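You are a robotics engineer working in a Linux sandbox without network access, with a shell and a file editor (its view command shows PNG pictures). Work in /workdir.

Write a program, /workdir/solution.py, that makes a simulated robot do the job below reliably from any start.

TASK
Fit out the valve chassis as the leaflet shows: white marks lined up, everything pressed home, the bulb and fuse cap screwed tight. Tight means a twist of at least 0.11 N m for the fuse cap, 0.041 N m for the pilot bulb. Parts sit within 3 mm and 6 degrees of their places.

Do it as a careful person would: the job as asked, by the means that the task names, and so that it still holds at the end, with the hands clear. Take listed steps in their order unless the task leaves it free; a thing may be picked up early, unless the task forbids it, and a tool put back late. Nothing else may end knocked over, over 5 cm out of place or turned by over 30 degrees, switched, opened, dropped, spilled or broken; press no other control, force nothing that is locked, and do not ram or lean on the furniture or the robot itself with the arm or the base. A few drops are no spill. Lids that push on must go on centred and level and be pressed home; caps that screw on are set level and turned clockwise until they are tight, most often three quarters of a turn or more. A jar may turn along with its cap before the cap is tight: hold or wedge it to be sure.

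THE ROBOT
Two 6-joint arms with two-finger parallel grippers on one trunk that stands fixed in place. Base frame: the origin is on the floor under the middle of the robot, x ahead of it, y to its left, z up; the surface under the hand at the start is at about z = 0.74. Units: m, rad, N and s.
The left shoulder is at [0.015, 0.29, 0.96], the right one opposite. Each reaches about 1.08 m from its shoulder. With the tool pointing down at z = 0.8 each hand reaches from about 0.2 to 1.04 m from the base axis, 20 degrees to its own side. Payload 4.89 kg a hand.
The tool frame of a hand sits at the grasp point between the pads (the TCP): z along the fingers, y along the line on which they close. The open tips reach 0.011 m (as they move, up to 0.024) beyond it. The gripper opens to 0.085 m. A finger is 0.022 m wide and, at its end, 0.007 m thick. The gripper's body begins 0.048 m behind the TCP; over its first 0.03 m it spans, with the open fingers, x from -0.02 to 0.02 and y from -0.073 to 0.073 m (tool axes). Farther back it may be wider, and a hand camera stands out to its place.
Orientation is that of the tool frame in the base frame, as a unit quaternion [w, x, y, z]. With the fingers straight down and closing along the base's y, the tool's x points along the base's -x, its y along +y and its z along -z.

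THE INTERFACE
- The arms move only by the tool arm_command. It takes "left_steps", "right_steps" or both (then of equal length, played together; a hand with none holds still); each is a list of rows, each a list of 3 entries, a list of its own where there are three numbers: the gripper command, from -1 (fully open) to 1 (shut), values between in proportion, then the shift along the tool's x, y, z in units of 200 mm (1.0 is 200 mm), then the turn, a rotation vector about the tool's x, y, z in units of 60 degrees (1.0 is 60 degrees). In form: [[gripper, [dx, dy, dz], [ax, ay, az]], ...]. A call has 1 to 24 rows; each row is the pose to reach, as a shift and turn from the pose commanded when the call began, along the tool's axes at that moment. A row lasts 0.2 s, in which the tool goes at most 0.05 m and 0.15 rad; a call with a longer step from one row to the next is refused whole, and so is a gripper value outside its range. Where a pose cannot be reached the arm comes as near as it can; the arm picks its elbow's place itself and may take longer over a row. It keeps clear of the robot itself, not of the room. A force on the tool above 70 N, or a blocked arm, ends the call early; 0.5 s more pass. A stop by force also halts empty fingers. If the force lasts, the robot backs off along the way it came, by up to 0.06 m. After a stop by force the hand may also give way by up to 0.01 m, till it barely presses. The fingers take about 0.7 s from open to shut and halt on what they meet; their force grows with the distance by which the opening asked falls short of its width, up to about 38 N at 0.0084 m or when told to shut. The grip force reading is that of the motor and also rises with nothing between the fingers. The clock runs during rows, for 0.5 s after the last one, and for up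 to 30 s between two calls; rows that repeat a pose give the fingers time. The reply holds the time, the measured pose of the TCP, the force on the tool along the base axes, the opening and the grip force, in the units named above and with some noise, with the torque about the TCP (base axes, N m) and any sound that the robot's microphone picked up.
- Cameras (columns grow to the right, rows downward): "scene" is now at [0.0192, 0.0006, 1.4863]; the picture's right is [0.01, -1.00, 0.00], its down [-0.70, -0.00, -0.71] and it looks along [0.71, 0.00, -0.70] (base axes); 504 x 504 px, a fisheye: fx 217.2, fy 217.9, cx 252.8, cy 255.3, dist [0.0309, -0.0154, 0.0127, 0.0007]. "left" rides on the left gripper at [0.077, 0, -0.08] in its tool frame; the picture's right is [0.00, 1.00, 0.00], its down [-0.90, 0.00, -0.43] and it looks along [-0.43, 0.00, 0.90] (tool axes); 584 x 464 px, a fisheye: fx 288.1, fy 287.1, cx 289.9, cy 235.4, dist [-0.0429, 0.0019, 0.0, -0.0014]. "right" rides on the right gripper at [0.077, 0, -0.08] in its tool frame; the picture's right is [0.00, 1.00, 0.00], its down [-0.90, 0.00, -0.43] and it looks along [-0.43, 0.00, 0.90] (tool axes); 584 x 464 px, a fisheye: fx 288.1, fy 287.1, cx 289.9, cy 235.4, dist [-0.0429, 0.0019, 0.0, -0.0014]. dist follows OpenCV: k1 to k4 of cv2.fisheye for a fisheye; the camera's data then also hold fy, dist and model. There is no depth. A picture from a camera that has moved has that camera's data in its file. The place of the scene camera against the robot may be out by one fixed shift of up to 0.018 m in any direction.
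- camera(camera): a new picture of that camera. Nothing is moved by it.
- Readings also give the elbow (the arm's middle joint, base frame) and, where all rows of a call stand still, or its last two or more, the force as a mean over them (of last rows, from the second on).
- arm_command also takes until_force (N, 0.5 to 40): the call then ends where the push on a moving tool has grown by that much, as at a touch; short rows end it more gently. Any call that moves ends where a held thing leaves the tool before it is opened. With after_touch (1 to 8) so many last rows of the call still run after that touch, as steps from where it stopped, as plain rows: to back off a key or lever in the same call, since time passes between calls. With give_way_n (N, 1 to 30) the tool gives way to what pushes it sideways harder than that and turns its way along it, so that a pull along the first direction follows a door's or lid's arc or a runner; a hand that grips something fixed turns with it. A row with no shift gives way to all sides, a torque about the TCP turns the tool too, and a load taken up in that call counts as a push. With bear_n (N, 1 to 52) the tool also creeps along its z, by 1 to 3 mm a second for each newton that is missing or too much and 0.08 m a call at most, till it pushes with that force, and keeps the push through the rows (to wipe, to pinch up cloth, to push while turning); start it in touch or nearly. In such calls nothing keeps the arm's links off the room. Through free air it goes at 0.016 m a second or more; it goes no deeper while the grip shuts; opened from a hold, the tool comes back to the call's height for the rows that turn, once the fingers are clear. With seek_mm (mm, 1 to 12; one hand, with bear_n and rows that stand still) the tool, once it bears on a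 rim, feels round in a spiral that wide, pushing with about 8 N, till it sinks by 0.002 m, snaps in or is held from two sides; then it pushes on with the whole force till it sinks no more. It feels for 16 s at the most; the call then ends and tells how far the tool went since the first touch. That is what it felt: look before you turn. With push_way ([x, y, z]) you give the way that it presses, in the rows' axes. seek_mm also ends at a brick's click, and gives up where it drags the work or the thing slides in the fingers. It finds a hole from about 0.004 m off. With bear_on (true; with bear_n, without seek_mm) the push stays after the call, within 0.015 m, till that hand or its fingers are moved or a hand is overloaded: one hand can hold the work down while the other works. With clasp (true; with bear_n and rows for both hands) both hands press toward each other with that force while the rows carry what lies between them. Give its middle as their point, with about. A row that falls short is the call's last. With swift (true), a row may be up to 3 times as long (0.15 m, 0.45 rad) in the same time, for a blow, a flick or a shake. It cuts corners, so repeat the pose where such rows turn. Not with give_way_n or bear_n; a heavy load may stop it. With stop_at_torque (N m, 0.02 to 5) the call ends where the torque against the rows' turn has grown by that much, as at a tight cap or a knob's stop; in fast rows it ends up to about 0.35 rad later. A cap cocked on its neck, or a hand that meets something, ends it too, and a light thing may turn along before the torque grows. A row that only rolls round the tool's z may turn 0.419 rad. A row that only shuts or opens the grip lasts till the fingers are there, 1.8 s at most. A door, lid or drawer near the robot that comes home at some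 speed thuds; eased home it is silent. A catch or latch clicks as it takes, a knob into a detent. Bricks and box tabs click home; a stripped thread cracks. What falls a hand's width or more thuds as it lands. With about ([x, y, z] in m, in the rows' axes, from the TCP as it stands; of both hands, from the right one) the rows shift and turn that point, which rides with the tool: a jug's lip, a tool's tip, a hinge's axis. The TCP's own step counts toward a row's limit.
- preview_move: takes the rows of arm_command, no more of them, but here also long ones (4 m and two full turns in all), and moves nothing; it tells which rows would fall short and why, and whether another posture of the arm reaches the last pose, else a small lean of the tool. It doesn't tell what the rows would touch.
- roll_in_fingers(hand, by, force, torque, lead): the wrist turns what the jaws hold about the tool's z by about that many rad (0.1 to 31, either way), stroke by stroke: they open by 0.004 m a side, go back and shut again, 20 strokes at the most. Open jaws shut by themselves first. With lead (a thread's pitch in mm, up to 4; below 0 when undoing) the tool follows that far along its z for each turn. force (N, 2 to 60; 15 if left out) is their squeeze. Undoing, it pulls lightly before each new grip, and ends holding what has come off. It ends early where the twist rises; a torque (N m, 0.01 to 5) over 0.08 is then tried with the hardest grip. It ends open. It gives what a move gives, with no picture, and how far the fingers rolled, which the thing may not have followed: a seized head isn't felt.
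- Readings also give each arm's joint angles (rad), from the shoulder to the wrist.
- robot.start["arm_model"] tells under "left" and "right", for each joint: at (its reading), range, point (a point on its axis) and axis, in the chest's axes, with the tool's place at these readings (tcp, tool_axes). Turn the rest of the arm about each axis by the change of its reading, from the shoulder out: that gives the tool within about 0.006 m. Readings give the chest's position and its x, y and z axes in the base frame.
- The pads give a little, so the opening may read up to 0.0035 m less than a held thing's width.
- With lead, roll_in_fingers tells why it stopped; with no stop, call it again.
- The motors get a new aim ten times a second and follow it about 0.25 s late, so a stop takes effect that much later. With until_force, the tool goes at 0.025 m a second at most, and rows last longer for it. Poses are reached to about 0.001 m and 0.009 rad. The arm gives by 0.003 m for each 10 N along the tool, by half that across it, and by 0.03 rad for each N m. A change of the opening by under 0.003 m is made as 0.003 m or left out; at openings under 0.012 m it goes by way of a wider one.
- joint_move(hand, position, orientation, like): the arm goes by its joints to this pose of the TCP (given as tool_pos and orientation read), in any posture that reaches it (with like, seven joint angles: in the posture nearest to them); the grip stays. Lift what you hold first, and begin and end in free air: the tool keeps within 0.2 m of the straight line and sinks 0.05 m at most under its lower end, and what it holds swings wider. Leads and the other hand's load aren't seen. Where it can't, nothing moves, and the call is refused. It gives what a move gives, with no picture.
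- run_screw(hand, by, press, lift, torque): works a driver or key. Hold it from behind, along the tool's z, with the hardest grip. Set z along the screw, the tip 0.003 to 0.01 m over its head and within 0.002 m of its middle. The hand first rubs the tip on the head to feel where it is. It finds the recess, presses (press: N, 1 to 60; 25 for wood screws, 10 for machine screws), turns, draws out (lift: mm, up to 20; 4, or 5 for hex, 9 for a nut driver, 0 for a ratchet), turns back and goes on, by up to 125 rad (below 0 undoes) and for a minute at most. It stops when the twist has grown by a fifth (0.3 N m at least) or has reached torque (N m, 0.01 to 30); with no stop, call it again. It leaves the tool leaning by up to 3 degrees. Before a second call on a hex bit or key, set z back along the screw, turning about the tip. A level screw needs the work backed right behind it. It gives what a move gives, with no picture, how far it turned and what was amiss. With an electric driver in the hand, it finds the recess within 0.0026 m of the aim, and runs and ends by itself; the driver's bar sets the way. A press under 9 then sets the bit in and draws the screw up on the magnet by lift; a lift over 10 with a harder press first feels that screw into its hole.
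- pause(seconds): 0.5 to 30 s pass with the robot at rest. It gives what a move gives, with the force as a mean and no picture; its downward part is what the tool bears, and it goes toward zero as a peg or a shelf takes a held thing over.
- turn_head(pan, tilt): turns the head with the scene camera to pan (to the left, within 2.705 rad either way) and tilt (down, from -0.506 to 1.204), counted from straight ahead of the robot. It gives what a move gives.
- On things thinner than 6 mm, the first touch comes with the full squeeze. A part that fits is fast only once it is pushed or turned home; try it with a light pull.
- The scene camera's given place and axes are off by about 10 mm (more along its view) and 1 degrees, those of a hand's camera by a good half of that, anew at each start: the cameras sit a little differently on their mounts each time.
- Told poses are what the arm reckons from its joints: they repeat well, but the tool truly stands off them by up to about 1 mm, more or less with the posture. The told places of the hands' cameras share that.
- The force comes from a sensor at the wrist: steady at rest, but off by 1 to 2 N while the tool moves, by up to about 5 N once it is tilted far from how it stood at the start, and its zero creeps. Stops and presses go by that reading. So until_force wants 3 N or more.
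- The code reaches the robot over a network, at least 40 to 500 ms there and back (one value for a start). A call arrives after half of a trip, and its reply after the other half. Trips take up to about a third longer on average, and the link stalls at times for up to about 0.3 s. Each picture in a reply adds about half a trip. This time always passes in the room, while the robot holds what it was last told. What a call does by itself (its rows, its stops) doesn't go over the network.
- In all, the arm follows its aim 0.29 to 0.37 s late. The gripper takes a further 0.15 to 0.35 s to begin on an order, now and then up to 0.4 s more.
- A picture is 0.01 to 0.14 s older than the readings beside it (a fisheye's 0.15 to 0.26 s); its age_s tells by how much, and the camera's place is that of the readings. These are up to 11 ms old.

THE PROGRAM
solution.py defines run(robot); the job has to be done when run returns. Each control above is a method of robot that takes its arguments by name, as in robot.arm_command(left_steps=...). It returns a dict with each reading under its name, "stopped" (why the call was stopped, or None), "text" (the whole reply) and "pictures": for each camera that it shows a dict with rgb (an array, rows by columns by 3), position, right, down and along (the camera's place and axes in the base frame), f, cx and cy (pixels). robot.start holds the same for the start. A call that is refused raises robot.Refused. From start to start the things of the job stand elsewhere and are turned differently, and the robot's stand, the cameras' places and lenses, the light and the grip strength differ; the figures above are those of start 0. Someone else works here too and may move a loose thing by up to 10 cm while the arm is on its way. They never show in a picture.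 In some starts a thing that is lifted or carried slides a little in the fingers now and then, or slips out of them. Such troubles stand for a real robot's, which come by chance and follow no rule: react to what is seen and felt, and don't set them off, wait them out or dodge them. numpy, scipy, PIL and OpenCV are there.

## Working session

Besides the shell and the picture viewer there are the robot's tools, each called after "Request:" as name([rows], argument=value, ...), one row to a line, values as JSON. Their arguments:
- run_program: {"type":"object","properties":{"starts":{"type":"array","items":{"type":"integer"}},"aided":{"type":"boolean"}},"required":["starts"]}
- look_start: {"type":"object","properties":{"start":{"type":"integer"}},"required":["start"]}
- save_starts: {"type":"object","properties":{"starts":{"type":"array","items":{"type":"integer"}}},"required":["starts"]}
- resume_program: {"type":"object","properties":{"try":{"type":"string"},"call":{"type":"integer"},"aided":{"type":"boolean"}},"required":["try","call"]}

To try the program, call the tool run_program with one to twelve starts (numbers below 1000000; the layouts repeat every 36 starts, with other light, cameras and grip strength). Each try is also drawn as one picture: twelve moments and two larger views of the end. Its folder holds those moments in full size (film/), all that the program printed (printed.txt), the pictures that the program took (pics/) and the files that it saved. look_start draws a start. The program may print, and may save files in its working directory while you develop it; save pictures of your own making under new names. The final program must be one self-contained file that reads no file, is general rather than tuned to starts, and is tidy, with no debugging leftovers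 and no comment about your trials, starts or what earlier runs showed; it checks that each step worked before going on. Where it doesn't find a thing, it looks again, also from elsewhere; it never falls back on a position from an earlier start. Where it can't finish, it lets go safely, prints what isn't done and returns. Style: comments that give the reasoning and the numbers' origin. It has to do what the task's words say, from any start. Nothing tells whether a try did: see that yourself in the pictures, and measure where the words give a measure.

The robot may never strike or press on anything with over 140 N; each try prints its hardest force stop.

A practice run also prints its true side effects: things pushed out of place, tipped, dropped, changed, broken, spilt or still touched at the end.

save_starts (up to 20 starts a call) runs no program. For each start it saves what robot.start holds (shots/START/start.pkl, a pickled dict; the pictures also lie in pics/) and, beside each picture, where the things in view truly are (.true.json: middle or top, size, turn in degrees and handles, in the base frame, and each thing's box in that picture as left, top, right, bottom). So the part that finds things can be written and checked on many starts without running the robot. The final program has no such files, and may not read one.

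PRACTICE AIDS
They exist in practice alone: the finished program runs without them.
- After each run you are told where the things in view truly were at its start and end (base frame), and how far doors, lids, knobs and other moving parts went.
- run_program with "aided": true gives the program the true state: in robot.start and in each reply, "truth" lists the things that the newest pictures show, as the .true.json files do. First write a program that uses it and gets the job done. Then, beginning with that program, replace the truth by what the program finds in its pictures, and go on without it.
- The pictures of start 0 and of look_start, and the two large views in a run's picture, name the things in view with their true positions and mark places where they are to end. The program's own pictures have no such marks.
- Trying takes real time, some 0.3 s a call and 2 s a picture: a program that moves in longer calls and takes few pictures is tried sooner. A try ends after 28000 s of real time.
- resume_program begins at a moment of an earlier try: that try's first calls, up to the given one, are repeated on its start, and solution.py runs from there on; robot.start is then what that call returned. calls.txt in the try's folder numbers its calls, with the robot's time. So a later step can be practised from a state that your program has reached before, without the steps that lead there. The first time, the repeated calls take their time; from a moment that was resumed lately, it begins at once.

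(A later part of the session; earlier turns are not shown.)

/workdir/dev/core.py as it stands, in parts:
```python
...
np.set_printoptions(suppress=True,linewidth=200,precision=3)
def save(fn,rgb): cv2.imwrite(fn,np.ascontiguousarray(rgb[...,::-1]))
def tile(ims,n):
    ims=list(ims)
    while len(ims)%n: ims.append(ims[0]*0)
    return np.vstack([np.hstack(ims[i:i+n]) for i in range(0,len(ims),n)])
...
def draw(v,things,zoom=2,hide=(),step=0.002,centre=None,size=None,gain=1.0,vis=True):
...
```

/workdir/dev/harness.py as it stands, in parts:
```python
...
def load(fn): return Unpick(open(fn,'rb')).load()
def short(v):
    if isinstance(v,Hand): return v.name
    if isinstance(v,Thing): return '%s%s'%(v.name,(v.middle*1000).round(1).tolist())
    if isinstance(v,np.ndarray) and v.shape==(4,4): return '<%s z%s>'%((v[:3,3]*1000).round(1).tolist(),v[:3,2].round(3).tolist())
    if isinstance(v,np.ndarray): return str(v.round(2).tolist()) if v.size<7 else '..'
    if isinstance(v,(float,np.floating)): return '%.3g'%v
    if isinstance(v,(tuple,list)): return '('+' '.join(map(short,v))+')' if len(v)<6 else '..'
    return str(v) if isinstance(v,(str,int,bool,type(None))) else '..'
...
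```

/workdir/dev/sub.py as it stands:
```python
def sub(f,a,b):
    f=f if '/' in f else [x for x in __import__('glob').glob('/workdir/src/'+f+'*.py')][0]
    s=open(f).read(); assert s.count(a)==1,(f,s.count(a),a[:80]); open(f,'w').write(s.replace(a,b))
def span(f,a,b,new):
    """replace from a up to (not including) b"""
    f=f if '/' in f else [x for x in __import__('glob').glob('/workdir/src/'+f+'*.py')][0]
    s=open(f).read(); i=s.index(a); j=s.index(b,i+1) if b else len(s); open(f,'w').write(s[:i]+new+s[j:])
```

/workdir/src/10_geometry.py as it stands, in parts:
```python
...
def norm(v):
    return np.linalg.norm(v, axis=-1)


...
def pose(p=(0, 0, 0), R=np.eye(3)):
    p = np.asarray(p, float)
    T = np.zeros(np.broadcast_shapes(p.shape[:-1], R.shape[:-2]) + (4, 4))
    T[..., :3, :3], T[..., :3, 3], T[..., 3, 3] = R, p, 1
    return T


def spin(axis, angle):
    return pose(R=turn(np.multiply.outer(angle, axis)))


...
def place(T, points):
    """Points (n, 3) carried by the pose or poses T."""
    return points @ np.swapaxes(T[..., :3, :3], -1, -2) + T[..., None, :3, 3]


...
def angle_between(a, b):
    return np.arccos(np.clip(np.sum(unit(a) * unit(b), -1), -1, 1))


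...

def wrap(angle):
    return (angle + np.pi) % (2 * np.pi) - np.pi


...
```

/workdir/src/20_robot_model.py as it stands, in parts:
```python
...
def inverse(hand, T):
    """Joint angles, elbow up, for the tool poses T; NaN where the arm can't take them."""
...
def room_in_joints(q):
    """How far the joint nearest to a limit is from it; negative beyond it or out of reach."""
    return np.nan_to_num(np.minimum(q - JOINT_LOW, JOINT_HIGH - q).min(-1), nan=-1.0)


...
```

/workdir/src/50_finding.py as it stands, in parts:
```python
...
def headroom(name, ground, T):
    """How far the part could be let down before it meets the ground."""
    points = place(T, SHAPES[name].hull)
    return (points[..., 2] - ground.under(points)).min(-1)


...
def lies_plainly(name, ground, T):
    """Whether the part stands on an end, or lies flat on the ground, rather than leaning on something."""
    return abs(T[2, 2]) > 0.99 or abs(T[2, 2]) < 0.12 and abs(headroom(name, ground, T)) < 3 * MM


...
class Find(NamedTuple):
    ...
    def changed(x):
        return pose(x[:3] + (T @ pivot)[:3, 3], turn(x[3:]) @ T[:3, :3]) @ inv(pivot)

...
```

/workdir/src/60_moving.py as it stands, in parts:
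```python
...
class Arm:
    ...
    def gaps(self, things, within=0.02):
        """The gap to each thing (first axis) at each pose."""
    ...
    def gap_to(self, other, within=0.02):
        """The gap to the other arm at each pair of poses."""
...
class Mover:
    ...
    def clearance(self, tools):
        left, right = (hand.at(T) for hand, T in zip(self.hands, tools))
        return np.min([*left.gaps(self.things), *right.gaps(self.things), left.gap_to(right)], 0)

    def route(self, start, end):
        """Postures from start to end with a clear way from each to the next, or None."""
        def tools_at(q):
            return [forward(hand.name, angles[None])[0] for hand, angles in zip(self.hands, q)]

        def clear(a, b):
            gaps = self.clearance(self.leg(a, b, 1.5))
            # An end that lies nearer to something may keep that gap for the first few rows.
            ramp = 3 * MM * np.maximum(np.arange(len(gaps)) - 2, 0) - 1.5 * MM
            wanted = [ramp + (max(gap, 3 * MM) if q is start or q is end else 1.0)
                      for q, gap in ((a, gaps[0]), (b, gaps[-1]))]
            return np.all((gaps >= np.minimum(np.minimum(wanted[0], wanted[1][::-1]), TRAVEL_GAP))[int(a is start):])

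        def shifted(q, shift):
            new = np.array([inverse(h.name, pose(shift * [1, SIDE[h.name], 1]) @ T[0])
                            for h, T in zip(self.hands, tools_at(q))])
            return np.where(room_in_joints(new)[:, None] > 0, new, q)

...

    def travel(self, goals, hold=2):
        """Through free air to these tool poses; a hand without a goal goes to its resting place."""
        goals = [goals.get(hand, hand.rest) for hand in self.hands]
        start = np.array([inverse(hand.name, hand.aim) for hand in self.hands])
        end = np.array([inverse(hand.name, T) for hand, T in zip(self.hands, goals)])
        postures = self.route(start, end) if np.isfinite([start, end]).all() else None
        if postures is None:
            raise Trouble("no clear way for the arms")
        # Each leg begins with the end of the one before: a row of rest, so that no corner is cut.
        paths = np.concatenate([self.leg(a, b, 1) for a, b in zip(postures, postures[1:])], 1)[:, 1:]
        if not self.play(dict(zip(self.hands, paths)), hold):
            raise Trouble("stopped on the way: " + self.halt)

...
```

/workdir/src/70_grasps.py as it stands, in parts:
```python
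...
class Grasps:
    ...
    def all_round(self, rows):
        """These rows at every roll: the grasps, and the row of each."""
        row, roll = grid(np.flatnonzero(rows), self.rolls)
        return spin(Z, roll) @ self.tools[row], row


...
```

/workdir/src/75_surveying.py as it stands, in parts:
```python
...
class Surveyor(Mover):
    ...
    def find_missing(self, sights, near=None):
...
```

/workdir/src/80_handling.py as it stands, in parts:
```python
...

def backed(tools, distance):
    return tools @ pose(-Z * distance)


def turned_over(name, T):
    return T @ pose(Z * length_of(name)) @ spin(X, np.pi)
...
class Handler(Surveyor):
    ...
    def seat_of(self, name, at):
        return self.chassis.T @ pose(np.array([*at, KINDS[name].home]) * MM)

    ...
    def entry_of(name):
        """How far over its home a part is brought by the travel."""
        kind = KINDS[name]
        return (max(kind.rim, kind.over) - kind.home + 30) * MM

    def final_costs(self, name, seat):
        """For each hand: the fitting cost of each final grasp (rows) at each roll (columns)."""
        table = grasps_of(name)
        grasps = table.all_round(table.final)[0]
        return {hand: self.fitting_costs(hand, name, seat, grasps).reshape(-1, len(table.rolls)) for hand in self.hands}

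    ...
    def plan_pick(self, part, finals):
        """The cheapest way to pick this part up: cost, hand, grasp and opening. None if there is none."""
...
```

```bash
cd /workdir; for s in 0 2 7; do echo == $s; awk '/## FIT hood/{f=1} f' runs/021_start$s/log.txt | awk '/# bring_over/{g=1} g' | head -24 | cut -c1-230; done
```

```text
== 0
# bring_over right -> <[717.3, -2.2, 828.0] z[0.022, 0.021, -1.0]> cpu 0.2
1127 t2275.1 2   r p[717.2, -2.7, 844.0] F[-0.3, -0.6, 1.2] M[0.11, -0.07, 0.08] w20.4 g38
1128 t2279.4 20 {'until_force': 4}  r p[717.3, -2.3, 830.9] F[0.0, -0.5, 1.4] M[0.11, -0.05, 0.09] w20.4 g38 STOP stopped in row 18 (right hand): the force on the tool changed by as much as was asked; the commanded pose now 
# foot 45.8
# enter right -> None cpu 0.0
# foot 45.8
1129 t2280.7 2   r p[717.3, -2.4, 830.8] F[-0.4, 1.0, 4.7] M[0.21, -0.05, 0.09] w20.4 g38
1130 t2282.0 2   r p[717.4, -2.2, 830.8] F[-0.9, -0.9, 6.6] M[0.12, 0.0, 0.09] w20.4 g38
1131 t2283.2 2   r p[717.4, -2.3, 830.7] F[-1.5, 0.6, 8.4] M[0.2, -0.01, 0.09] w20.4 g37
1132 t2284.6 2   r p[717.3, -2.1, 830.7] F[0.4, -1.4, 11.8] M[0.14, 0.03, 0.09] w20.4 g38
1133 t2285.9 2   r p[717.4, -2.1, 830.7] F[-2.5, 0.5, 14.4] M[0.09, 0.06, 0.08] w20.4 g37
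1134 t2287.2 2   r p[717.4, -2.2, 830.6] F[-1.5, -0.2, 17.5] M[0.19, -0.07, 0.08] w20.4 g38
1135 t2288.5 2   r p[717.4, -2.1, 830.6] F[-2.1, -0.4, 19.1] M[0.14, -0.05, 0.08] w20.4 g38
1136 t2289.8 2   r p[717.4, -2.1, 830.5] F[-3.0, -0.6, 23.1] M[0.07, 0.01, 0.08] w20.4 g38
1137 t2291.1 2   r p[717.2, -1.9, 829.5] F[-3.5, -0.6, 23.6] M[0.15, -0.01, 0.07] w20.4 g37 ['heard: snap']
1138 t2292.4 2   r p[717.3, -1.9, 829.5] F[0.1, 2.1, 0.9] M[0.18, -0.17, 0.08] w20.4 g38
# push right -> None cpu 0.0
1139 t2293.9 1   r p[717.6, -3.0, 829.5] F[-0.3, -1.0, -0.2] M[0.16, -0.1, 0.04] w29.3 g0
1140 t2295.2 2   r p[717.3, -2.2, 860.1] F[-0.5, -0.6, 0.3] M[0.1, -0.09, 0.04] w29.3 g0
# put_in right -> None cpu 0.2
# press_top TROUBLE no hand can get at the top of the hood
hood: no hand can get at the top of the hood
# press_top TROUBLE no hand can get at the top of the hood
hood: no hand can get at the top of the hood
== 2
# bring_over right -> <[716.4, 48.6, 827.7] z[0.002, 0.008, -1.0]> cpu 0.1
1062 t1994.5 2   r p[715.8, 48.5, 842.7] F[-0.2, -0.4, 0.2] M[0.06, -0.01, 0.01] w20.9 g38
1063 t1998.2 20 {'until_force': 4}  r p[716.0, 48.8, 831.7] F[-0.1, -0.4, 1.3] M[0.04, 0.0, 0.03] w20.9 g38 STOP stopped in row 16 (right hand): the force on the tool changed by as much as was asked; the commanded pose now 
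# foot 46.4
# enter right -> None cpu 0.0
# foot 46.4
1064 t1999.4 2   r p[716.1, 48.9, 831.6] F[-0.4, -0.6, 4.0] M[0.04, 0.01, 0.04] w20.9 g38
1065 t2000.5 2   r p[715.9, 49.0, 831.6] F[0.6, -1.2, 6.1] M[-0.01, -0.04, 0.03] w20.9 g38
1066 t2001.6 2   r p[716.2, 49.0, 831.5] F[-0.5, -1.2, 8.0] M[0.02, 0.06, 0.03] w20.9 g38
1067 t2002.7 2   r p[716.2, 49.1, 831.4] F[-0.3, -2.3, 11.4] M[0.01, 0.03, 0.04] w20.9 g38
1068 t2003.8 2   r p[716.2, 49.1, 831.4] F[-0.8, -2.3, 13.1] M[-0.05, 0.01, 0.03] w20.9 g38
1069 t2005.0 2   r p[716.0, 48.5, 830.4] F[-0.2, -1.5, 15.3] M[-0.05, 0.06, 0.01] w20.9 g38 ['heard: snap']
1070 t2006.2 2   r p[716.0, 48.5, 830.4] F[3.4, -0.5, 0.9] M[0.05, -0.03, 0.06] w20.9 g38
# push right -> None cpu 0.0
1071 t2007.5 1   r p[715.2, 48.7, 830.2] F[0.2, -0.4, -0.1] M[0.08, 0.05, 0.04] w29.9 g0
1072 t2008.6 2   r p[715.2, 48.7, 861.0] F[0.0, -0.5, -0.6] M[0.08, 0.01, 0.01] w29.9 g0
# put_in right -> None cpu 0.2
# press_top TROUBLE no hand can get at the top of the hood
hood: no hand can get at the top of the hood
# press_top TROUBLE no hand can get at the top of the hood
hood: no hand can get at the top of the hood
# press_top TROUBLE no hand can get at the top of the hood
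hood: no hand can get at the top of the hood
# press_top TROUBLE no hand can get at the top of the hood
== 7
# bring_over left -> <[666.5, -52.4, 829.0] z[0.005, 0.002, -1.0]> cpu 0.2
984 t2011.8 2   l p[666.8, -52.2, 843.9] F[0.8, -0.2, 0.6] M[0.01, 0.16, 0.01] w20.8 g50
985 t2016.0 20 {'until_force': 4}  l p[666.8, -51.9, 831.7] F[0.7, 0.3, 0.4] M[-0.02, 0.13, 0.01] w20.8 g50 STOP stopped in row 17 (left hand): the force on the tool changed by as much as was asked; the commanded pose now l
# foot 45.8
# enter left -> None cpu 0.0
# foot 45.8
986 t2017.3 2   l p[666.8, -51.9, 831.6] F[-0.2, 0.6, 3.8] M[0.0, 0.13, 0.03] w20.8 g51
987 t2018.6 2   l p[666.9, -51.9, 831.6] F[-0.6, 1.2, 5.9] M[-0.01, 0.17, 0.03] w20.8 g50
988 t2019.8 2   l p[666.9, -51.9, 831.6] F[-1.0, 1.2, 8.2] M[0.04, 0.18, 0.02] w20.8 g51
989 t2021.1 2   l p[666.7, -51.8, 831.5] F[-0.1, 1.1, 11.4] M[0.02, 0.15, 0.02] w20.8 g51
990 t2022.4 2   l p[666.9, -51.9, 831.5] F[-2.2, 2.1, 13.7] M[0.04, 0.21, 0.02] w20.8 g51
991 t2023.7 2   l p[666.8, -51.9, 831.5] F[-1.5, 2.0, 17.1] M[0.05, 0.19, 0.02] w20.8 g51
992 t2025.1 2   l p[666.8, -51.9, 831.5] F[-1.6, 2.2, 19.3] M[0.07, 0.21, 0.03] w20.8 g51
993 t2026.4 2   l p[666.8, -51.9, 831.4] F[-2.4, 2.9, 23.0] M[0.08, 0.23, 0.02] w20.8 g51
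994 t2027.7 2   l p[666.6, -51.9, 831.4] F[-0.7, 2.4, 24.5] M[0.05, 0.18, 0.02] w20.8 g51
995 t2029.0 2   l p[666.5, -51.8, 831.7] F[0.1, 0.6, 0.9] M[-0.04, 0.12, 0.03] w20.8 g51
# push left -> None cpu 0.0
996 t2030.5 1   l p[666.5, -51.8, 831.6] F[0.5, 0.1, -0.1] M[-0.04, 0.11, 0.02] w29.6 g0
997 t2031.8 2   l p[666.5, -51.6, 860.3] F[0.5, 0.6, -0.2] M[-0.1, 0.1, 0.0] w29.6 g0
# put_in left -> None cpu 0.2
# press_top TROUBLE no hand can get at the top of the hood
hood: no hand can get at the top of the hood
# press_top TROUBLE no hand can get at the top of the hood
hood: no hand can get at the top of the hood
```

```bash
cd /workdir; cat dev/vmark.py; cat dev/vgrip.py; grep -n "mark_in\|grip_in\|hand_over\|FIT" runs/021_start7/log.txt | head -12 | cut -c1-200; ls runs/021_start7/rec | head -20
```

```text
import sys,glob; sys.path.insert(0,'/workdir/dev')
from harness import *
rows=[]
for fn in sys.argv[1:]:
    (views,things,name,grip,spread),k,truth=load(fn); t=time.time(); g,sup=grip_in(views,things,name,grip,spread); t=time.time()-t
    if not KINDS[name].pins: continue
    sc=mark_scores(views,name,g); a=mark_in(views,name,g)
    inner = np.mean([np.roll(sc, k) for k in range(-3, 4)], 0); sides = np.maximum(*[np.mean([np.roll(sc, s * k) for k in range(11, 15)], 0) for s in (-1, 1)]); st=np.nan_to_num(inner-sides,nan=-1); p=st.argmax(); s2=np.where(np.abs(wrap((np.arange(360)-p)*DEG))>20*DEG,st,-1).max()
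    print(fn[5:-12],name,short(g),'%.2f'%sup,a and '%.1f'%np.degrees(a),'best %.2f next %.2f cover %d t%.1f'%(st[p],s2,(st>-1).sum(),t))
    rows.append(np.repeat(np.where(np.isnan(sc)[:,None],[0,0,120],(np.clip(np.nan_to_num(sc)+.3,0,1.5)*170)[:,None])[None],12,0).astype(np.uint8)); rows.append(rows[-1][:2]*0+255)
save('tmp/a.png',cv2.resize(np.vstack(rows),None,fx=2,fy=1))
import sys,glob; sys.path.insert(0,'/workdir/dev')
from harness import *
ims=[]; Z_=float(os.environ.get('Z',1)); S=int(os.environ.get('S',250)); which=eval(os.environ.get('V','range(4)'))
for fn in sys.argv[1:]:
    (views,things,name,grip,spread),k,truth=load(fn); g,sup=grip_in(views,things,name,grip,spread)[:2]; print(fn,name,short(grip),short(g),'%.2f'%sup)
    for i in which:
        v=views[i]; t=Thing(name,SHAPES[name],v.holder@g); ims.append(draw(v,[t]*int(os.environ.get('D',1)),zoom=Z_,hide=v.body,step=0.003,centre=t.middle,size=(S,S),gain=1.3))
save('tmp/a.png',tile(ims,int(os.environ.get('N',4))))
56:## FIT rectifier (-62, 66) t 71.1 N 49
82:# grip_in rectifier -> (<[-52.0, 0.2, 12.4] z[1.0, -0.004, 0.028]> 0.666) cpu 0.7
83:# mark_in rectifier -> 2.88 cpu 0.1
91:# hand_over right -> left cpu 0.2
100:# grip_in rectifier -> (<[-1.0, -0.7, 82.1] z[0.013, 0.008, -1.0]> 0.734) cpu 0.7
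101:# mark_in rectifier -> 0.074 cpu 0.1
134:## FIT capacitor (0, 66) t 216.8 N 105
159:# grip_in capacitor -> (<[42.4, 0.2, 13.1] z[-1.0, -0.001, 0.011]> 0.629) cpu 0.7
160:# mark_in capacitor -> 3.25 cpu 0.1
166:# hand_over left -> right cpu 0.1
176:# grip_in capacitor -> (<[-0.0, 0.0, 83.3] z[0.001, 0.001, -1.0]> 0.791) cpu 0.6
177:# mark_in capacitor -> -0.00132 cpu 0.1
0016_calibrate.pkl
0028_calibrate.pkl
0049_find_missing.pkl
0049_state.pkl
0052_refresh.pkl
0054_located.pkl
0054_refresh.pkl
0067_grip_in.pkl
0082_grip_in.pkl
0105_state.pkl
0107_refresh.pkl
0109_located.pkl
0109_refresh.pkl
0122_grip_in.pkl
0136_grip_in.pkl
0159_state.pkl
0161_refresh.pkl
0163_located.pkl
0163_refresh.pkl
0177_grip_in.pkl
```

```bash
cd /workdir; export OMP_NUM_THREADS=1 OPENBLAS_NUM_THREADS=1; D=0 Z=2 S=300 python3 dev/vgrip.py runs/021_start7/rec/0067_grip_in.pkl runs/021_start7/rec/0082_grip_in.pkl
```

```text
runs/021_start7/rec/0067_grip_in.pkl rectifier <[-51.5, 0.0, 12.7] z[1.0, 0.0, -0.0]> <[-52.0, 0.3, 12.4] z[1.0, -0.002, 0.031]> 0.66
runs/021_start7/rec/0082_grip_in.pkl rectifier <[-0.4, 0.0, 81.9] z[0.002, 0.0, -1.0]> <[-1.0, -0.7, 82.1] z[0.011, 0.008, -1.0]> 0.73
```

View /workdir/tmp/a.png

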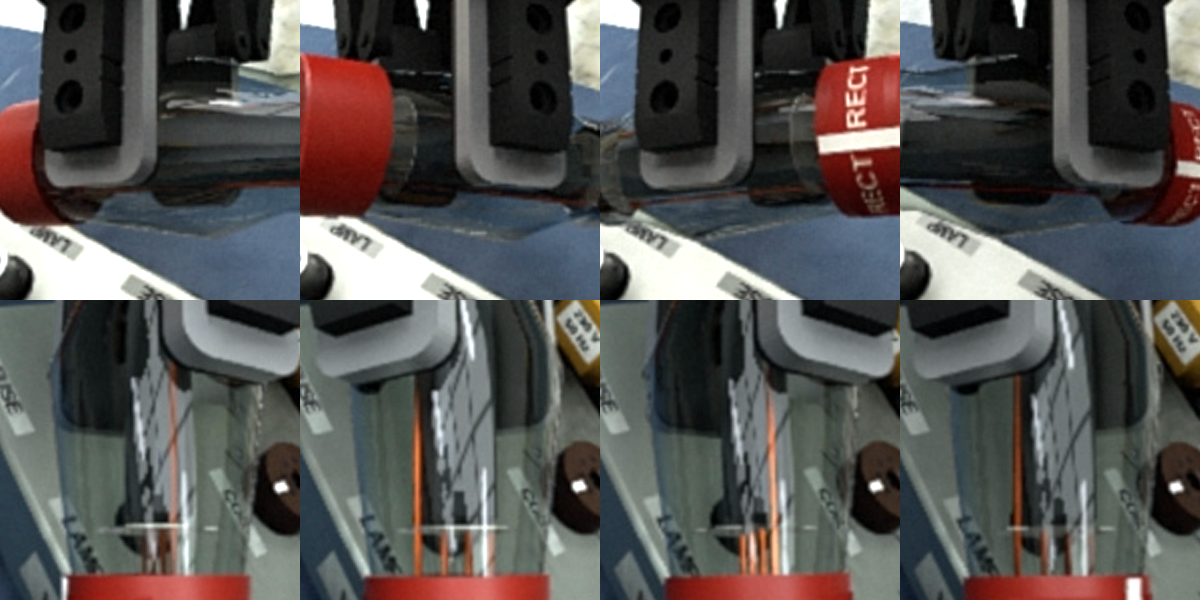

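```bash
cd /workdir; export OMP_NUM_THREADS=1 OPENBLAS_NUM_THREADS=1; ls tmp/st shots | head -50 | tr '\n' ' '; cat > tmp/lean.py <<'E'
import sys,glob; sys.path.insert(0,'/workdir/dev')
from harness import *
for fn in sorted(glob.glob('tmp/st/*.pkl')):
    c=load(fn); print(fn, short(c.chassis.T), 'yaw %.0f'%np.degrees(np.arctan2(c.chassis.T[1,0],c.chassis.T[0,0])))
    for p in c.loose:
        touch=[(t.name,round(float(t.gap(place(p.T,p.shape.hull),0.01).min()*1000),1)) for t in c.things[1:] if t is not p and t.gap(place(p.T,p.shape.hull),0.01).min()<0.004]
        if not lies_plainly(p.name,c.ground,p.T) or [t for t in touch if t[0] not in('rack','board')]:
            print('   ',short(p),'z %.2f'%p.T[2,2],'head %.1f'%(headroom(p.name,c.ground,p.T)*1000),'' if lies_plainly(p.name,c.ground,p.T) else 'LEANS',touch)
E
python3 tmp/lean.py
```

```text
shots: 0 1 10 11 12 13 14 15 16 17 18 19 2 3 4 5 6 7 8 9  tmp/st: 0000.pkl 0001.pkl 0002.pkl 0004.pkl 0005.pkl 0006.pkl 0007.pkl 0008.pkl 0009.pkl tmp/st/0000.pkl <[783.2, -70.1, 740.0] z[0.0, 0.0, 1.0]> yaw -90
    bulb[756.6, -264.5, 746.8] z -0.12 head -0.1 LEANS []
tmp/st/0001.pkl <[831.1, -120.9, 740.0] z[0.0, 0.0, 1.0]> yaw -90
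tmp/st/0002.pkl <[783.5, -20.2, 740.0] z[0.0, 0.0, 1.0]> yaw -90
    can[782.1, -231.7, 773.2] z -0.31 head -0.8 LEANS [('chassis', 1.4), ('board', -0.8)]
    can[640.4, -331.3, 763.8] z 0.18 head -3.6 LEANS [('board', -3.0)]
tmp/st/0004.pkl <[683.4, -69.4, 740.0] z[0.0, 0.0, 1.0]> yaw -90
    capacitor[561.1, 304.7, 756.0] z 0.01 head -7.2 LEANS [('rack', -1.2)]
    coil[740.2, 370.8, 756.2] z -0.04 head -5.9 LEANS [('rack', -0.9)]
tmp/st/0005.pkl <[733.2, 30.0, 740.0] z[0.0, 0.0, 1.0]> yaw -90
    small valve[719.0, 222.1, 754.5] z -0.00 head 0.0  [('small valve', 1.3)]
    small valve[669.6, 218.7, 772.8] z 0.71 head 0.8 LEANS [('chassis', 0.3), ('rack', -0.5), ('small valve', 1.8)]
    can[575.2, -287.5, 758.9] z 0.02 head -0.9  [('can', 2.4)]
    can[567.8, -220.4, 758.8] z 0.01 head -0.6  [('can', 2.7)]
    can[599.9, -98.9, 759.0] z 0.01 head -0.5  [('chassis', 1.7)]
tmp/st/0006.pkl <[747.8, -6.8, 740.0] z[0.0, 0.0, 1.0]> yaw -105
    can[874.7, -335.8, 771.4] z -0.35 head -0.6 LEANS [('board', -0.1)]
    can[774.3, -492.1, 758.9] z 0.05 head -1.8  [('hood', 0.7)]
    hood[736.4, -474.9, 750.4] z 0.05 head -0.9  [('can', -1.4)]
tmp/st/0007.pkl <[733.0, -119.7, 740.0] z[0.0, 0.0, 1.0]> yaw -90
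tmp/st/0008.pkl <[659.6, -66.7, 740.0] z[0.0, 0.0, 1.0]> yaw -100
    can[566.7, -486.1, 770.2] z -0.33 head -0.9 LEANS [('board', 0.5), ('can', -0.2)]
    can[608.6, -528.5, 758.9] z 0.00 head -0.3  [('can', -0.7)]
tmp/st/0009.pkl <[782.5, -119.9, 740.0] z[0.0, 0.0, 1.0]> yaw -90
    coil[821.9, 73.0, 776.1] z 0.90 head -0.3 LEANS [('rack', 1.1), ('output valve', 2.1)]
    output valve[873.9, 88.0, 755.5] z -0.02 head 0.0  [('chassis', 3.6), ('coil', 0.4)]
```

```bash
cd /workdir; export OMP_NUM_THREADS=1 OPENBLAS_NUM_THREADS=1; cat > tmp/l1.py <<'E'
import sys,glob; sys.path.insert(0,'/workdir/dev')
from harness import *
c=load('tmp/st/0001.pkl')
for t in c.things: print(short(t),short(t.T))
s,views=load(glob.glob('runs/015_start1/rec/*find_missing.pkl')[0])
coils=[p for p in c.loose if p.name=='coil']
ims=[]
for p in coils:
    vs=sorted(views,key=lambda v:norm(v.camera[:3,3]-p.middle))[:2]
    for v in vs: ims.append(draw(v,[p],zoom=1.5,centre=p.middle,size=(330,330)))
save('tmp/a.png',tile(ims,4))
E
python3 tmp/l1.py
```

```text
bench[901.0, -118.0, 725.0] <[901.0, -118.0, 740.0] z[0.0, 0.0, 1.0]>
chassis[831.1, -120.9, 787.2] <[831.1, -120.9, 740.0] z[0.0, 0.0, 1.0]>
leaflet[1152.1, -37.4, 885.1] <[1055.1, -38.8, 740.0] z[0.0, 0.0, 1.0]>
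rack[810.1, 177.6, 750.0] <[810.1, 177.6, 740.0] z[0.0, 0.0, 1.0]>
board[823.1, -429.0, 748.0] <[823.1, -429.0, 740.0] z[0.0, 0.0, 1.0]>
capacitor[778.9, 342.0, 755.8] <[805.0, 374.8, 755.3] z[-0.622, -0.783, 0.014]>
coil[987.7, 67.7, 756.3] <[973.6, 32.4, 756.7] z[0.373, 0.928, -0.011]>
coil[968.9, 251.7, 756.1] <[957.2, 215.5, 756.6] z[0.307, 0.952, -0.011]>
rectifier[915.9, 363.4, 758.7] <[867.6, 380.2, 752.6] z[0.938, -0.326, 0.119]>
small valve[655.4, -99.1, 754.1] <[690.1, -83.6, 754.6] z[-0.913, -0.407, -0.014]>
small valve[947.3, 144.5, 753.3] <[985.3, 145.2, 753.9] z[-1.0, -0.017, -0.015]>
small valve[658.0, 275.2, 754.1] <[650.8, 312.5, 754.8] z[0.189, -0.982, -0.018]>
can[988.3, -475.8, 758.5] <[1010.7, -509.6, 758.3] z[-0.551, 0.835, 0.005]>
can[863.6, -513.0, 774.8] <[843.0, -547.9, 774.3] z[0.509, 0.861, 0.012]>
can[771.6, -550.3, 758.8] <[812.0, -547.7, 758.7] z[-0.998, -0.064, 0.003]>
output valve[648.8, 199.2, 754.7] <[696.1, 203.3, 755.3] z[-0.996, -0.088, -0.014]>
output valve[981.3, -116.6, 755.4] <[943.5, -145.2, 756.8] z[0.797, 0.603, -0.029]>
tuning knob[691.2, -376.2, 748.8] <[691.2, -376.0, 739.8] z[-0.006, -0.025, 1.0]>
hood[778.0, -416.1, 766.1] <[762.1, -409.9, 766.3] z[0.931, -0.366, -0.011]>
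small knob[658.8, -238.5, 748.7] <[658.8, -238.5, 739.7] z[0.001, 0.004, 1.0]>
small knob[714.2, -464.2, 748.8] <[714.2, -464.2, 739.8] z[0.0, 0.0, 1.0]>
bulb[787.4, -319.8, 746.3] <[785.1, -333.1, 746.9] z[0.168, 0.985, -0.047]>
fuse cap[917.6, -576.9, 750.5] <[917.6, -576.9, 740.0] z[-0.0, 0.0, 1.0]>
fuse[757.1, -367.1, 760.0] <[757.1, -367.1, 744.0] z[-0.0, 0.0, 1.0]>
```

View /workdir/tmp/a.png

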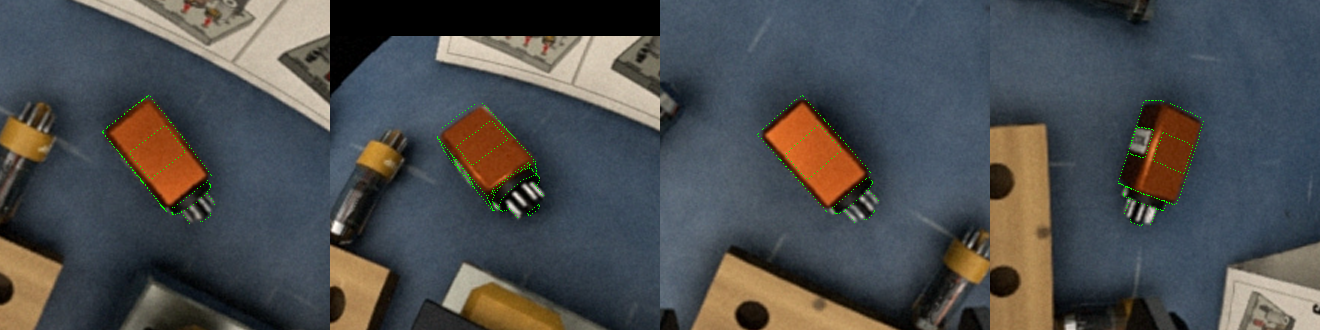

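```bash
cd /workdir; export OMP_NUM_THREADS=1 OPENBLAS_NUM_THREADS=1; cat > tmp/rt.py <<'E'
import sys,glob; sys.path.insert(0,'/workdir/dev')
from harness import *
for fn,step in (('0189',2),('0575',8)):
    c=load('runs/021_start8/rec/%s_state.pkl'%fn); name,at=JOB[step]; hand=[h for h in c.hands if h.part][0]
    seat=c.seat_of(name,at); goal=pose(Z*c.entry_of(name))@seat@inv(hand.grip)
    goals=[goal if h is hand else h.rest for h in c.hands]
    start=np.array([inverse(h.name,h.aim) for h in c.hands]); end=np.array([inverse(h.name,T) for h,T in zip(c.hands,goals)])
    print(hand.name,start,end,sep='\n'); print([short(h.aim) for h in c.hands],short(goal))
    tl=c.leg(start,end,1.5); l,r=[h.at(T) for h,T in zip(c.hands,tl)]
    print('L',(l.gaps(c.things).min(0)*1000).round(0)); print('R',(r.gaps(c.things).min(0)*1000).round(0)); print('LR',(l.gap_to(r)*1000).round(0))
    for k in range(6):
        t=time.time(); p=c.route(start,end); print(p and len(p),'%.1f'%(time.time()-t))
E
python3 tmp/rt.py
```

```text
right
[[ 0.969  0.88   1.643  3.216  2.271 -1.652]
 [ 0.066  0.944  1.064  0.831  1.192 -1.989]]
[[-0.507 -0.161  2.036  1.875  1.571 -0.507]
 [ 0.215  0.598  1.38   1.979  1.568 -1.441]]
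['<[502.7, -186.1, 833.4] z[0.808, -0.039, -0.588]>', '<[574.1, -162.3, 864.6] z[-0.881, 0.312, -0.356]>'] <[714.5, -139.2, 913.8] z[-0.0, 0.003, -1.0]>
L [20. 20. 20. 20. 20. 20. 20. 20. 20. 20. 20. 20. 20. 20. 20. 20. 20. 20. 20. 20. 20. 20. 20. 20. 20. 20. 20. 20. 20. 20. 20.]
R [20. 20. 20. 20. 20. 20. 20. 16. 13.  9.  5.  3.  0. -1. -2. -3. -4. -4. -3. -2. -3. -3. -6. -4. -0.  7. 12. 13. 17. 20. 20.]
LR [17. -0. -3.  4. 20. 20. 20. 20. 20. 20. 20. 20. 20. 20. 20. 20. 20. 20. 20. 20. 20. 20. 20. 20. 20. 20. 20. 20. 20. 20. 20.]
3 0.7
None 1.5
None 1.6
3 1.0
None 1.6
None 1.4
right
[[ 0.902  0.737  1.99   3.483  2.3   -1.637]
 [ 0.455  1.1    0.606  0.677  1.486 -1.593]]
[[-0.507 -0.161  2.036  1.875  1.571 -0.507]
 [ 0.254  0.49   1.591  2.087  1.569  0.422]]
['<[478.1, -65.6, 853.5] z[0.84, 0.011, -0.542]>', '<[542.2, -12.3, 890.0] z[-0.804, -0.299, -0.514]>'] <[648.9, -127.9, 901.9] z[0.005, 0.003, -1.0]>
L [20. 20. 20. 20. 20. 20. 20. 20. 20. 20. 20. 20. 20. 20. 20. 20. 20. 20. 20. 20. 20. 20. 20. 20. 20. 20. 20. 20.]
R [20. 20. 18. 14. 13. 13. 11. 13. 19. 18. 15. 14. 17. 15. 15. 13. 11. 11. 11. 10.  9.  9. 11. 14. 18. 20. 20. 20.]
LR [20. 15.  5. -6. -6. -5.  6. 20. 20. 20. 20. 20. 20. 20. 20. 20. 20. 20. 20. 20. 20. 20. 20. 20. 20. 20. 20. 20.]
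3 0.7
4 1.1
4 0.9
4 0.4
None 1.4
4 1.3
```

```bash
cd /workdir; ls tmp/*.png | head -50 | tr '\n' ' '; ls runs/00[2-5]*/ runs/003_start0/pics | head -60 | tr '\n' ' '; python3 - <<'E'
import json,glob
for f in glob.glob('shots/0/pics/*scene*.true.json'):
    d=json.load(open(f)); 
    for x in (d if isinstance(d,list) else d.get('things',d))[:16]: print(str(x)[:220])
E
```

```text
tmp/a.png tmp/b.png runs/002_start1/: pics  runs/003_start0/: calls.txt film film.png pics printed.txt solution.py  runs/003_start0/pics: 000_left.json 000_left.png 000_right.json 000_right.png 000_scene.json 000_scene.png 005_right.json 005_right.png 008_right.json 008_right.png 012_right.json 012_right.png 015_right.json 015_right.png 020_right.json 020_right.png 023_right.json 023_right.png 027_right.json 027_right.png 030_right.json 030_right.png 034_right.json 034_right.png 037_right.json 037_right.png 041_right.json 041_right.png 045_right.json 045_right.png 050_right.json 050_right.png 054_right.json 054_right.png 059_right.json 059_right.png 063_left.json 063_left.png 066_left.json 066_left.png  runs/004_start0/: calls.txt film film.png pics printed.txt solution.py {'name': 'valve chassis', 'centre': [0.783, -0.07, 0.787], 'size': [0.336, 0.2, 0.095], 'yaw': -90.0, 'tilt': 0, 'foot_top_z': [0.74, 0.835], 'box': [232, 227, 304, 265]}
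{'name': 'long fuse', 'centre': [0.707, -0.318, 0.76], 'size': [0.006, 0.006, 0.032], 'yaw': -90.0, 'tilt': 0, 'foot_top_z': [0.744, 0.776]}
{'name': 'rectifier valve', 'centre': [0.944, 0.36, 0.758], 'size': [0.039, 0.039, 0.103], 'yaw': 177.0, 'tilt': 86, 'foot_top_z': [0.731, 0.785], 'box': [182, 225, 198, 234]}
{'name': 'smoothing capacitor', 'centre': [0.656, 0.335, 0.755], 'size': [0.032, 0.032, 0.084], 'yaw': 133.0, 'tilt': 90, 'foot_top_z': [0.736, 0.775], 'box': [176, 261, 188, 276]}
{'name': 'output valve', 'centre': [0.624, 0.24, 0.755], 'size': [0.032, 0.032, 0.095], 'yaw': 124.0, 'tilt': 91, 'foot_top_z': [0.734, 0.776], 'box': [193, 265, 207, 280]}
{'name': 'output valve', 'centre': [0.926, -0.069, 0.755], 'size': [0.032, 0.032, 0.095], 'yaw': 142.0, 'tilt': 91, 'foot_top_z': [0.734, 0.776], 'box': [258, 225, 274, 233]}
{'name': 'small valve', 'centre': [0.761, 0.385, 0.754], 'size': [0.029, 0.029, 0.076], 'yaw': -72.0, 'tilt': 92, 'foot_top_z': [0.735, 0.773], 'box': [174, 247, 180, 258]}
{'name': 'small valve', 'centre': [0.623, 0.14, 0.754], 'size': [0.029, 0.029, 0.076], 'yaw': -70.0, 'tilt': 92, 'foot_top_z': [0.735, 0.773], 'box': [217, 267, 227, 281]}
{'name': 'small valve', 'centre': [0.617, 0.042, 0.754], 'size': [0.029, 0.029, 0.076], 'yaw': 48.0, 'tilt': 92, 'foot_top_z': [0.735, 0.773], 'box': [238, 268, 250, 282]}
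{'name': 'coil module', 'centre': [0.925, 0.229, 0.756], 'size': [0.032, 0.032, 0.076], 'yaw': 70.0, 'tilt': 90, 'foot_top_z': [0.74, 0.772], 'box': [207, 227, 219, 236]}
{'name': 'coil module', 'centre': [0.932, 0.096, 0.756], 'size': [0.032, 0.032, 0.076], 'yaw': 123.0, 'tilt': 90, 'foot_top_z': [0.74, 0.772]}
{'name': 'screening can', 'centre': [0.644, -0.154, 0.759], 'size': [0.038, 0.038, 0.081], 'yaw': -68.0, 'tilt': 90, 'foot_top_z': [0.74, 0.778], 'box': [278, 263, 297, 277]}
{'name': 'screening can', 'centre': [0.65, -0.355, 0.759], 'size': [0.038, 0.038, 0.081], 'yaw': 72.0, 'tilt': 90, 'foot_top_z': [0.74, 0.778], 'box': [321, 262, 339, 275]}
{'name': 'screening can', 'centre': [0.709, -0.439, 0.775], 'size': [0.038, 0.038, 0.081], 'yaw': -14.0, 'tilt': 90, 'foot_top_z': [0.756, 0.794], 'box': [335, 252, 352, 262]}
{'name': 'pilot bulb', 'centre': [0.756, -0.265, 0.746], 'size': [0.012, 0.012, 0.027], 'yaw': -2.0, 'tilt': 90, 'foot_top_z': [0.74, 0.752]}
{'name': 'fuse cap', 'centre': [0.926, -0.123, 0.75], 'size': [0.02, 0.02, 0.021], 'yaw': -156.0, 'tilt': 0, 'foot_top_z': [0.74, 0.761]}
```

```bash
cd /workdir; python3 - <<'E'
import json,glob,collections
names=collections.defaultdict(set); keys=set()
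for s in range(20):
  for f in glob.glob('shots/%d/pics/*.true.json'%s):
    d=json.load(open(f))
    for x in (d if isinstance(d,list) else d.get('things',d)):
        names[x['name'],tuple(x.get('size',()))].add(s); keys|=set(x)
for k,v in sorted(names.items()): print(k,len(v))
print(keys)
E
python3 - <<'E'
import cv2,numpy as np,glob
fs=sorted(glob.glob('/workdir/runs/003_start0/pics/0[0-9][1-9]_*.png'))
print(len(fs)); ims=[cv2.resize(cv2.imread(f),(195,155)) for f in fs]
while len(ims)%5: ims.append(ims[0]*0)
cv2.imwrite('/workdir/tmp/a.png',np.vstack([np.hstack(ims[i:i+5]) for i in range(0,len(ims),5)])); print([f[-13:] for f in fs])
E
```

```text
('bulb hood', (0.021, 0.021, 0.034)) 2
('coil module', (0.032, 0.032, 0.076)) 20
('fuse cap', (0.02, 0.02, 0.021)) 19
('long fuse', (0.006, 0.006, 0.032)) 20
('output valve', (0.032, 0.032, 0.095)) 20
('pilot bulb', (0.012, 0.012, 0.027)) 19
('rectifier valve', (0.039, 0.039, 0.103)) 20
('screening can', (0.038, 0.038, 0.081)) 20
('small valve', (0.029, 0.029, 0.076)) 20
('smoothing capacitor', (0.032, 0.032, 0.084)) 20
('valve chassis', (0.336, 0.2, 0.095)) 20
{'foot_top_z', 'name', 'centre', 'tilt', 'yaw', 'box', 'size'}
14
['005_right.png', '008_right.png', '012_right.png', '015_right.png', '023_right.png', '027_right.png', '034_right.png', '037_right.png', '041_right.png', '045_right.png', '054_right.png', '059_right.png', '/063_left.png', '/066_left.png']
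```

```bash
cd /workdir; python3 - <<'E'
import cv2,numpy as np,glob
fs=sorted(glob.glob('/workdir/runs/003_start0/pics/0[0-9][0-9]_*.png'))[3:]
ims=[cv2.resize(cv2.imread(f),(146,116)) for f in fs]
while len(ims)%6: ims.append(ims[0]*0)
cv2.imwrite('/workdir/tmp/a.png',np.vstack([np.hstack(ims[i:i+6]) for i in range(0,len(ims),6)])); print([f[-13:] for f in fs])
E
```

```text
['005_right.png', '008_right.png', '012_right.png', '015_right.png', '020_right.png', '023_right.png', '027_right.png', '030_right.png', '034_right.png', '037_right.png', '041_right.png', '045_right.png', '050_right.png', '054_right.png', '059_right.png', '/063_left.png', '/066_left.png']
```

View /workdir/tmp/a.png

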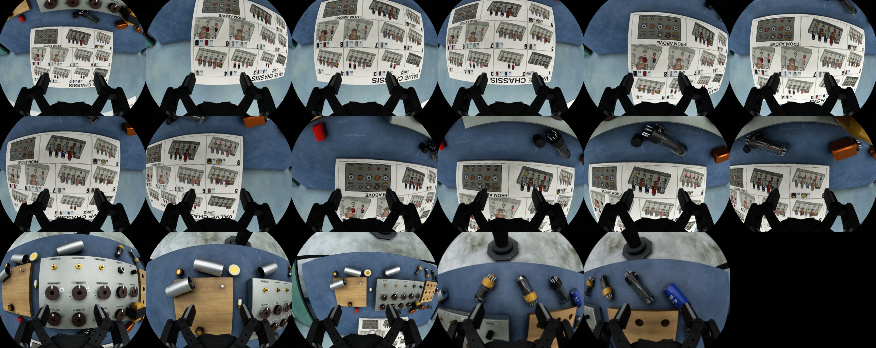

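```bash
cd /workdir; python3 - <<'E'
import cv2,numpy as np
a=cv2.imread('/workdir/runs/003_start0/pics/023_right.png')[::-1,::-1]; b=cv2.imread('/workdir/runs/003_start0/pics/041_right.png')[::-1,::-1]
cv2.imwrite('/workdir/tmp/a.png',cv2.resize(np.hstack([a[170:400,90:520],b[100:330,60:520]]),None,fx=1.5,fy=1.5,interpolation=cv2.INTER_CUBIC))
E
```

```text
(no output)
```

View /workdir/tmp/a.png

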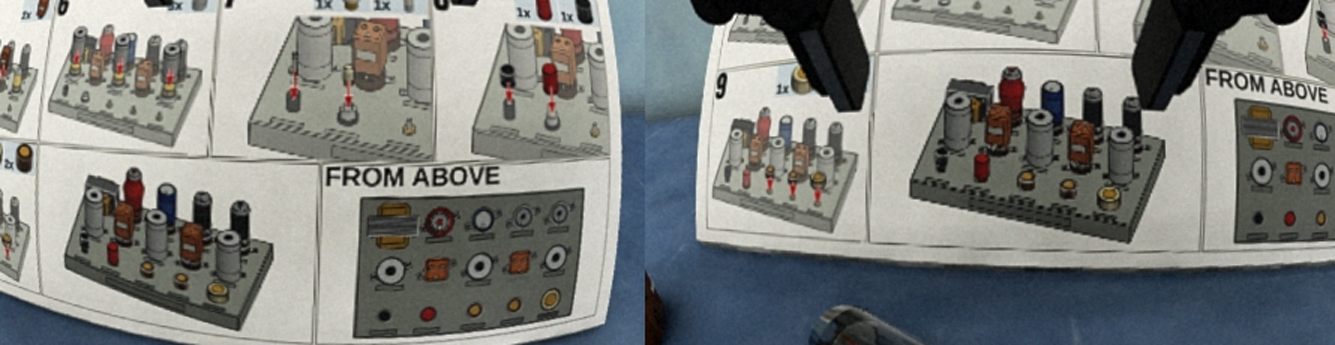

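```bash
cd /workdir; export OMP_NUM_THREADS=1 OPENBLAS_NUM_THREADS=1; cat > tmp/l2.py <<'E'
import sys,glob; sys.path.insert(0,'/workdir/dev')
from harness import *
c=load('tmp/st/0001.pkl')
for name,at in JOB[:7]:
    p=[p for p in c.loose if p.name==name][0]; c.loose.remove(p); p.T=c.seat_of(name,at); c.fitted.append(p)
p=[p for p in c.loose if p.name=='coil'][0]; T=p.T.copy(); mid=p.middle
finals=c.final_costs('coil',c.seat_of(*JOB[8]))
def show(tag):
    t=time.time(); r=c.plan_pick(p,finals)
    print(tag, r and ('%.2f'%r[0],r[1].name,short(p.T@r[2]),'%.0f'%(r[3]*1000)),'%.1f'%(time.time()-t))
for a in (0,-8,8,-15,15,-22,22): p.T=T@spin(Z,a*DEG); show('roll %d'%a)
for a in (-8,8,-15,15,-25,25): p.T=pose(mid)@spin(Z,a*DEG)@pose(-mid)@T; show('yaw %d'%a)
for d in (0.02,0.04,0.06): p.T=pose(-X*d)@T; show('near %.2f'%d)
E
python3 tmp/l2.py
```

```text
roll 0 None 0.0
roll -8 None 0.0
roll 8 None 0.0
roll -15 None 0.0
roll 15 None 0.0
roll -22 ('1.80', 'left', '<[979.7, 70.1, 776.1] z[0.358, -0.154, -0.921]>', '50') 0.2
roll 22 None 0.0
yaw -8 None 0.1
yaw 8 None 0.0
yaw -15 None 0.1
yaw 15 None 0.0
yaw -25 None 0.1
yaw 25 None 0.0
near 0.02 None 0.1
near 0.04 None 0.1
near 0.06 None 0.2
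```

```bash
cd /workdir; export OMP_NUM_THREADS=1 OPENBLAS_NUM_THREADS=1; cat > tmp/l3.py <<'E'
import sys,glob; sys.path.insert(0,'/workdir/dev')
from harness import *
c=load('tmp/st/0001.pkl')
p=[p for p in c.loose if p.name=='coil'][0]; T=p.T.copy(); mid=p.middle
finals=c.final_costs('coil',c.seat_of(*JOB[8]))
print(c.plan_pick(p,finals))
table=grasps_of('coil'); grasps,row=table.all_round(np.ones(len(table.tools),bool)); tools=p.T@grasps
tilt=angle_between(tools[:,:3,2],-Z)
for h in c.hands:
    r=room_in_joints(inverse(h.name,tools)); ok=(tilt<80*DEG)&(r>0)
    print(h.name,sorted(set(np.degrees(tilt[ok]).round())))
    for i in np.flatnonzero(ok)[:400:12]:
        g=Arm(h.name,tools[i][None],0.04).gaps(c.things)[:-1,0]
        print('  ',short(tools[i]),'%.2f %.2f'%(room_in_joints(inverse(h.name,backed(tools[i],0.07))),room_in_joints(inverse(h.name,pose(Z*.07)@tools[i]))),[(t.name,round(x*1000)) for t,x in zip(c.things,g) if x<0.003 and t is not p])
E
python3 tmp/l3.py | head -40
```

```text
None
left []
right [np.float64(59.0)]
   <[974.7, 35.3, 758.9] z[0.329, 0.795, -0.509]> 0.41 0.18 [('bench', -2), ('chassis', -34)]
   <[977.3, 42.1, 763.3] z[0.329, 0.795, -0.509]> 0.41 0.13 [('bench', 2), ('chassis', -31)]
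```

```bash
cd /workdir; cat > tmp/e1.py <<'E'
import sys; sys.path.insert(0,'dev')
from sub import *
# ---- route
span('60','''        def shifted(q, shift):''','''    def travel(self''','''        def changed(q, change):
            new = np.array([inverse(h.name, change(h, T[0])) for h, T in zip(self.hands, tools_at(q))])
            return np.where(room_in_joints(new)[:, None] > 0, new, q)

        def stops():
            """First the obvious ones: one arm after the other, higher up, drawn back, at rest. Then any near a way."""
            rest = np.array([inverse(hand.name, hand.rest) for hand in self.hands])
            yield from np.array([[start[0], end[1]], [end[0], start[1]]])
            for shift in np.array([[0, 0, 0.07], [-0.03, 0.06, 0.1], [-0.1, 0.1, 0.15]]):
                for q in ((start + end) / 2, start, end):
                    yield changed(q, lambda hand, T: pose(shift * [1, SIDE[hand.name], 1]) @ T)
                    yield changed(q, lambda hand, T: backed(T, shift[2]))
            yield rest
            for tree in ways * 150:
                base = tree[RANDOM.integers(len(tree))][-1]
                q = base + RANDOM.random((2, 1)) ** 3 * (rest - base) + RANDOM.normal(0, 0.1, (2, 6))
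                yield np.clip(q, JOINT_LOW, JOINT_HIGH)

        if clear(start, end):
            return [start, end]
        # Two trees of clear ways grow from the ends until a stop joins them.
        ways = ([[start]], [[end]])
        for stop in stops():
            if self.clearance(tools_at(stop))[0] < TRAVEL_GAP:
                continue
            for tree in ways:
                near = tree[:1] + sorted(tree[1:], key=lambda way: norm((way[-1] - stop).ravel()))[:2]
                tree += itertools.islice((way + [stop] for way in near if clear(way[-1], stop)), 1)
            out, back = (tree[-1] for tree in ways)
            if out[-1] is back[-1]:
                return out + back[-2::-1]
        return None

''')
sub('80','''def backed(tools, distance):
    return tools @ pose(-Z * distance)


''','')
sub('10','''def wrap(angle):
    return (angle + np.pi) % (2 * np.pi) - np.pi
''','''def backed(tools, distance):
    return tools @ pose(-Z * distance)
''')
sub('dev/core.py','''def save(fn''','''def wrap(angle): return (angle + np.pi) % (2 * np.pi) - np.pi
def save(fn''')
E
grep -n "wrap(" src/*.py; python3 tmp/e1.py; export OMP_NUM_THREADS=1 OPENBLAS_NUM_THREADS=1; python3 tmp/rt.py | grep -v "^[LR\[ ]"
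```

```text
src/10_geometry.py:96:def wrap(angle):
right
7 3.8
3 1.4
4 1.9
7 2.9
4 2.6
3 1.8
right
4 0.7
4 0.7
4 0.7
4 0.7
4 0.7
4 0.6
```

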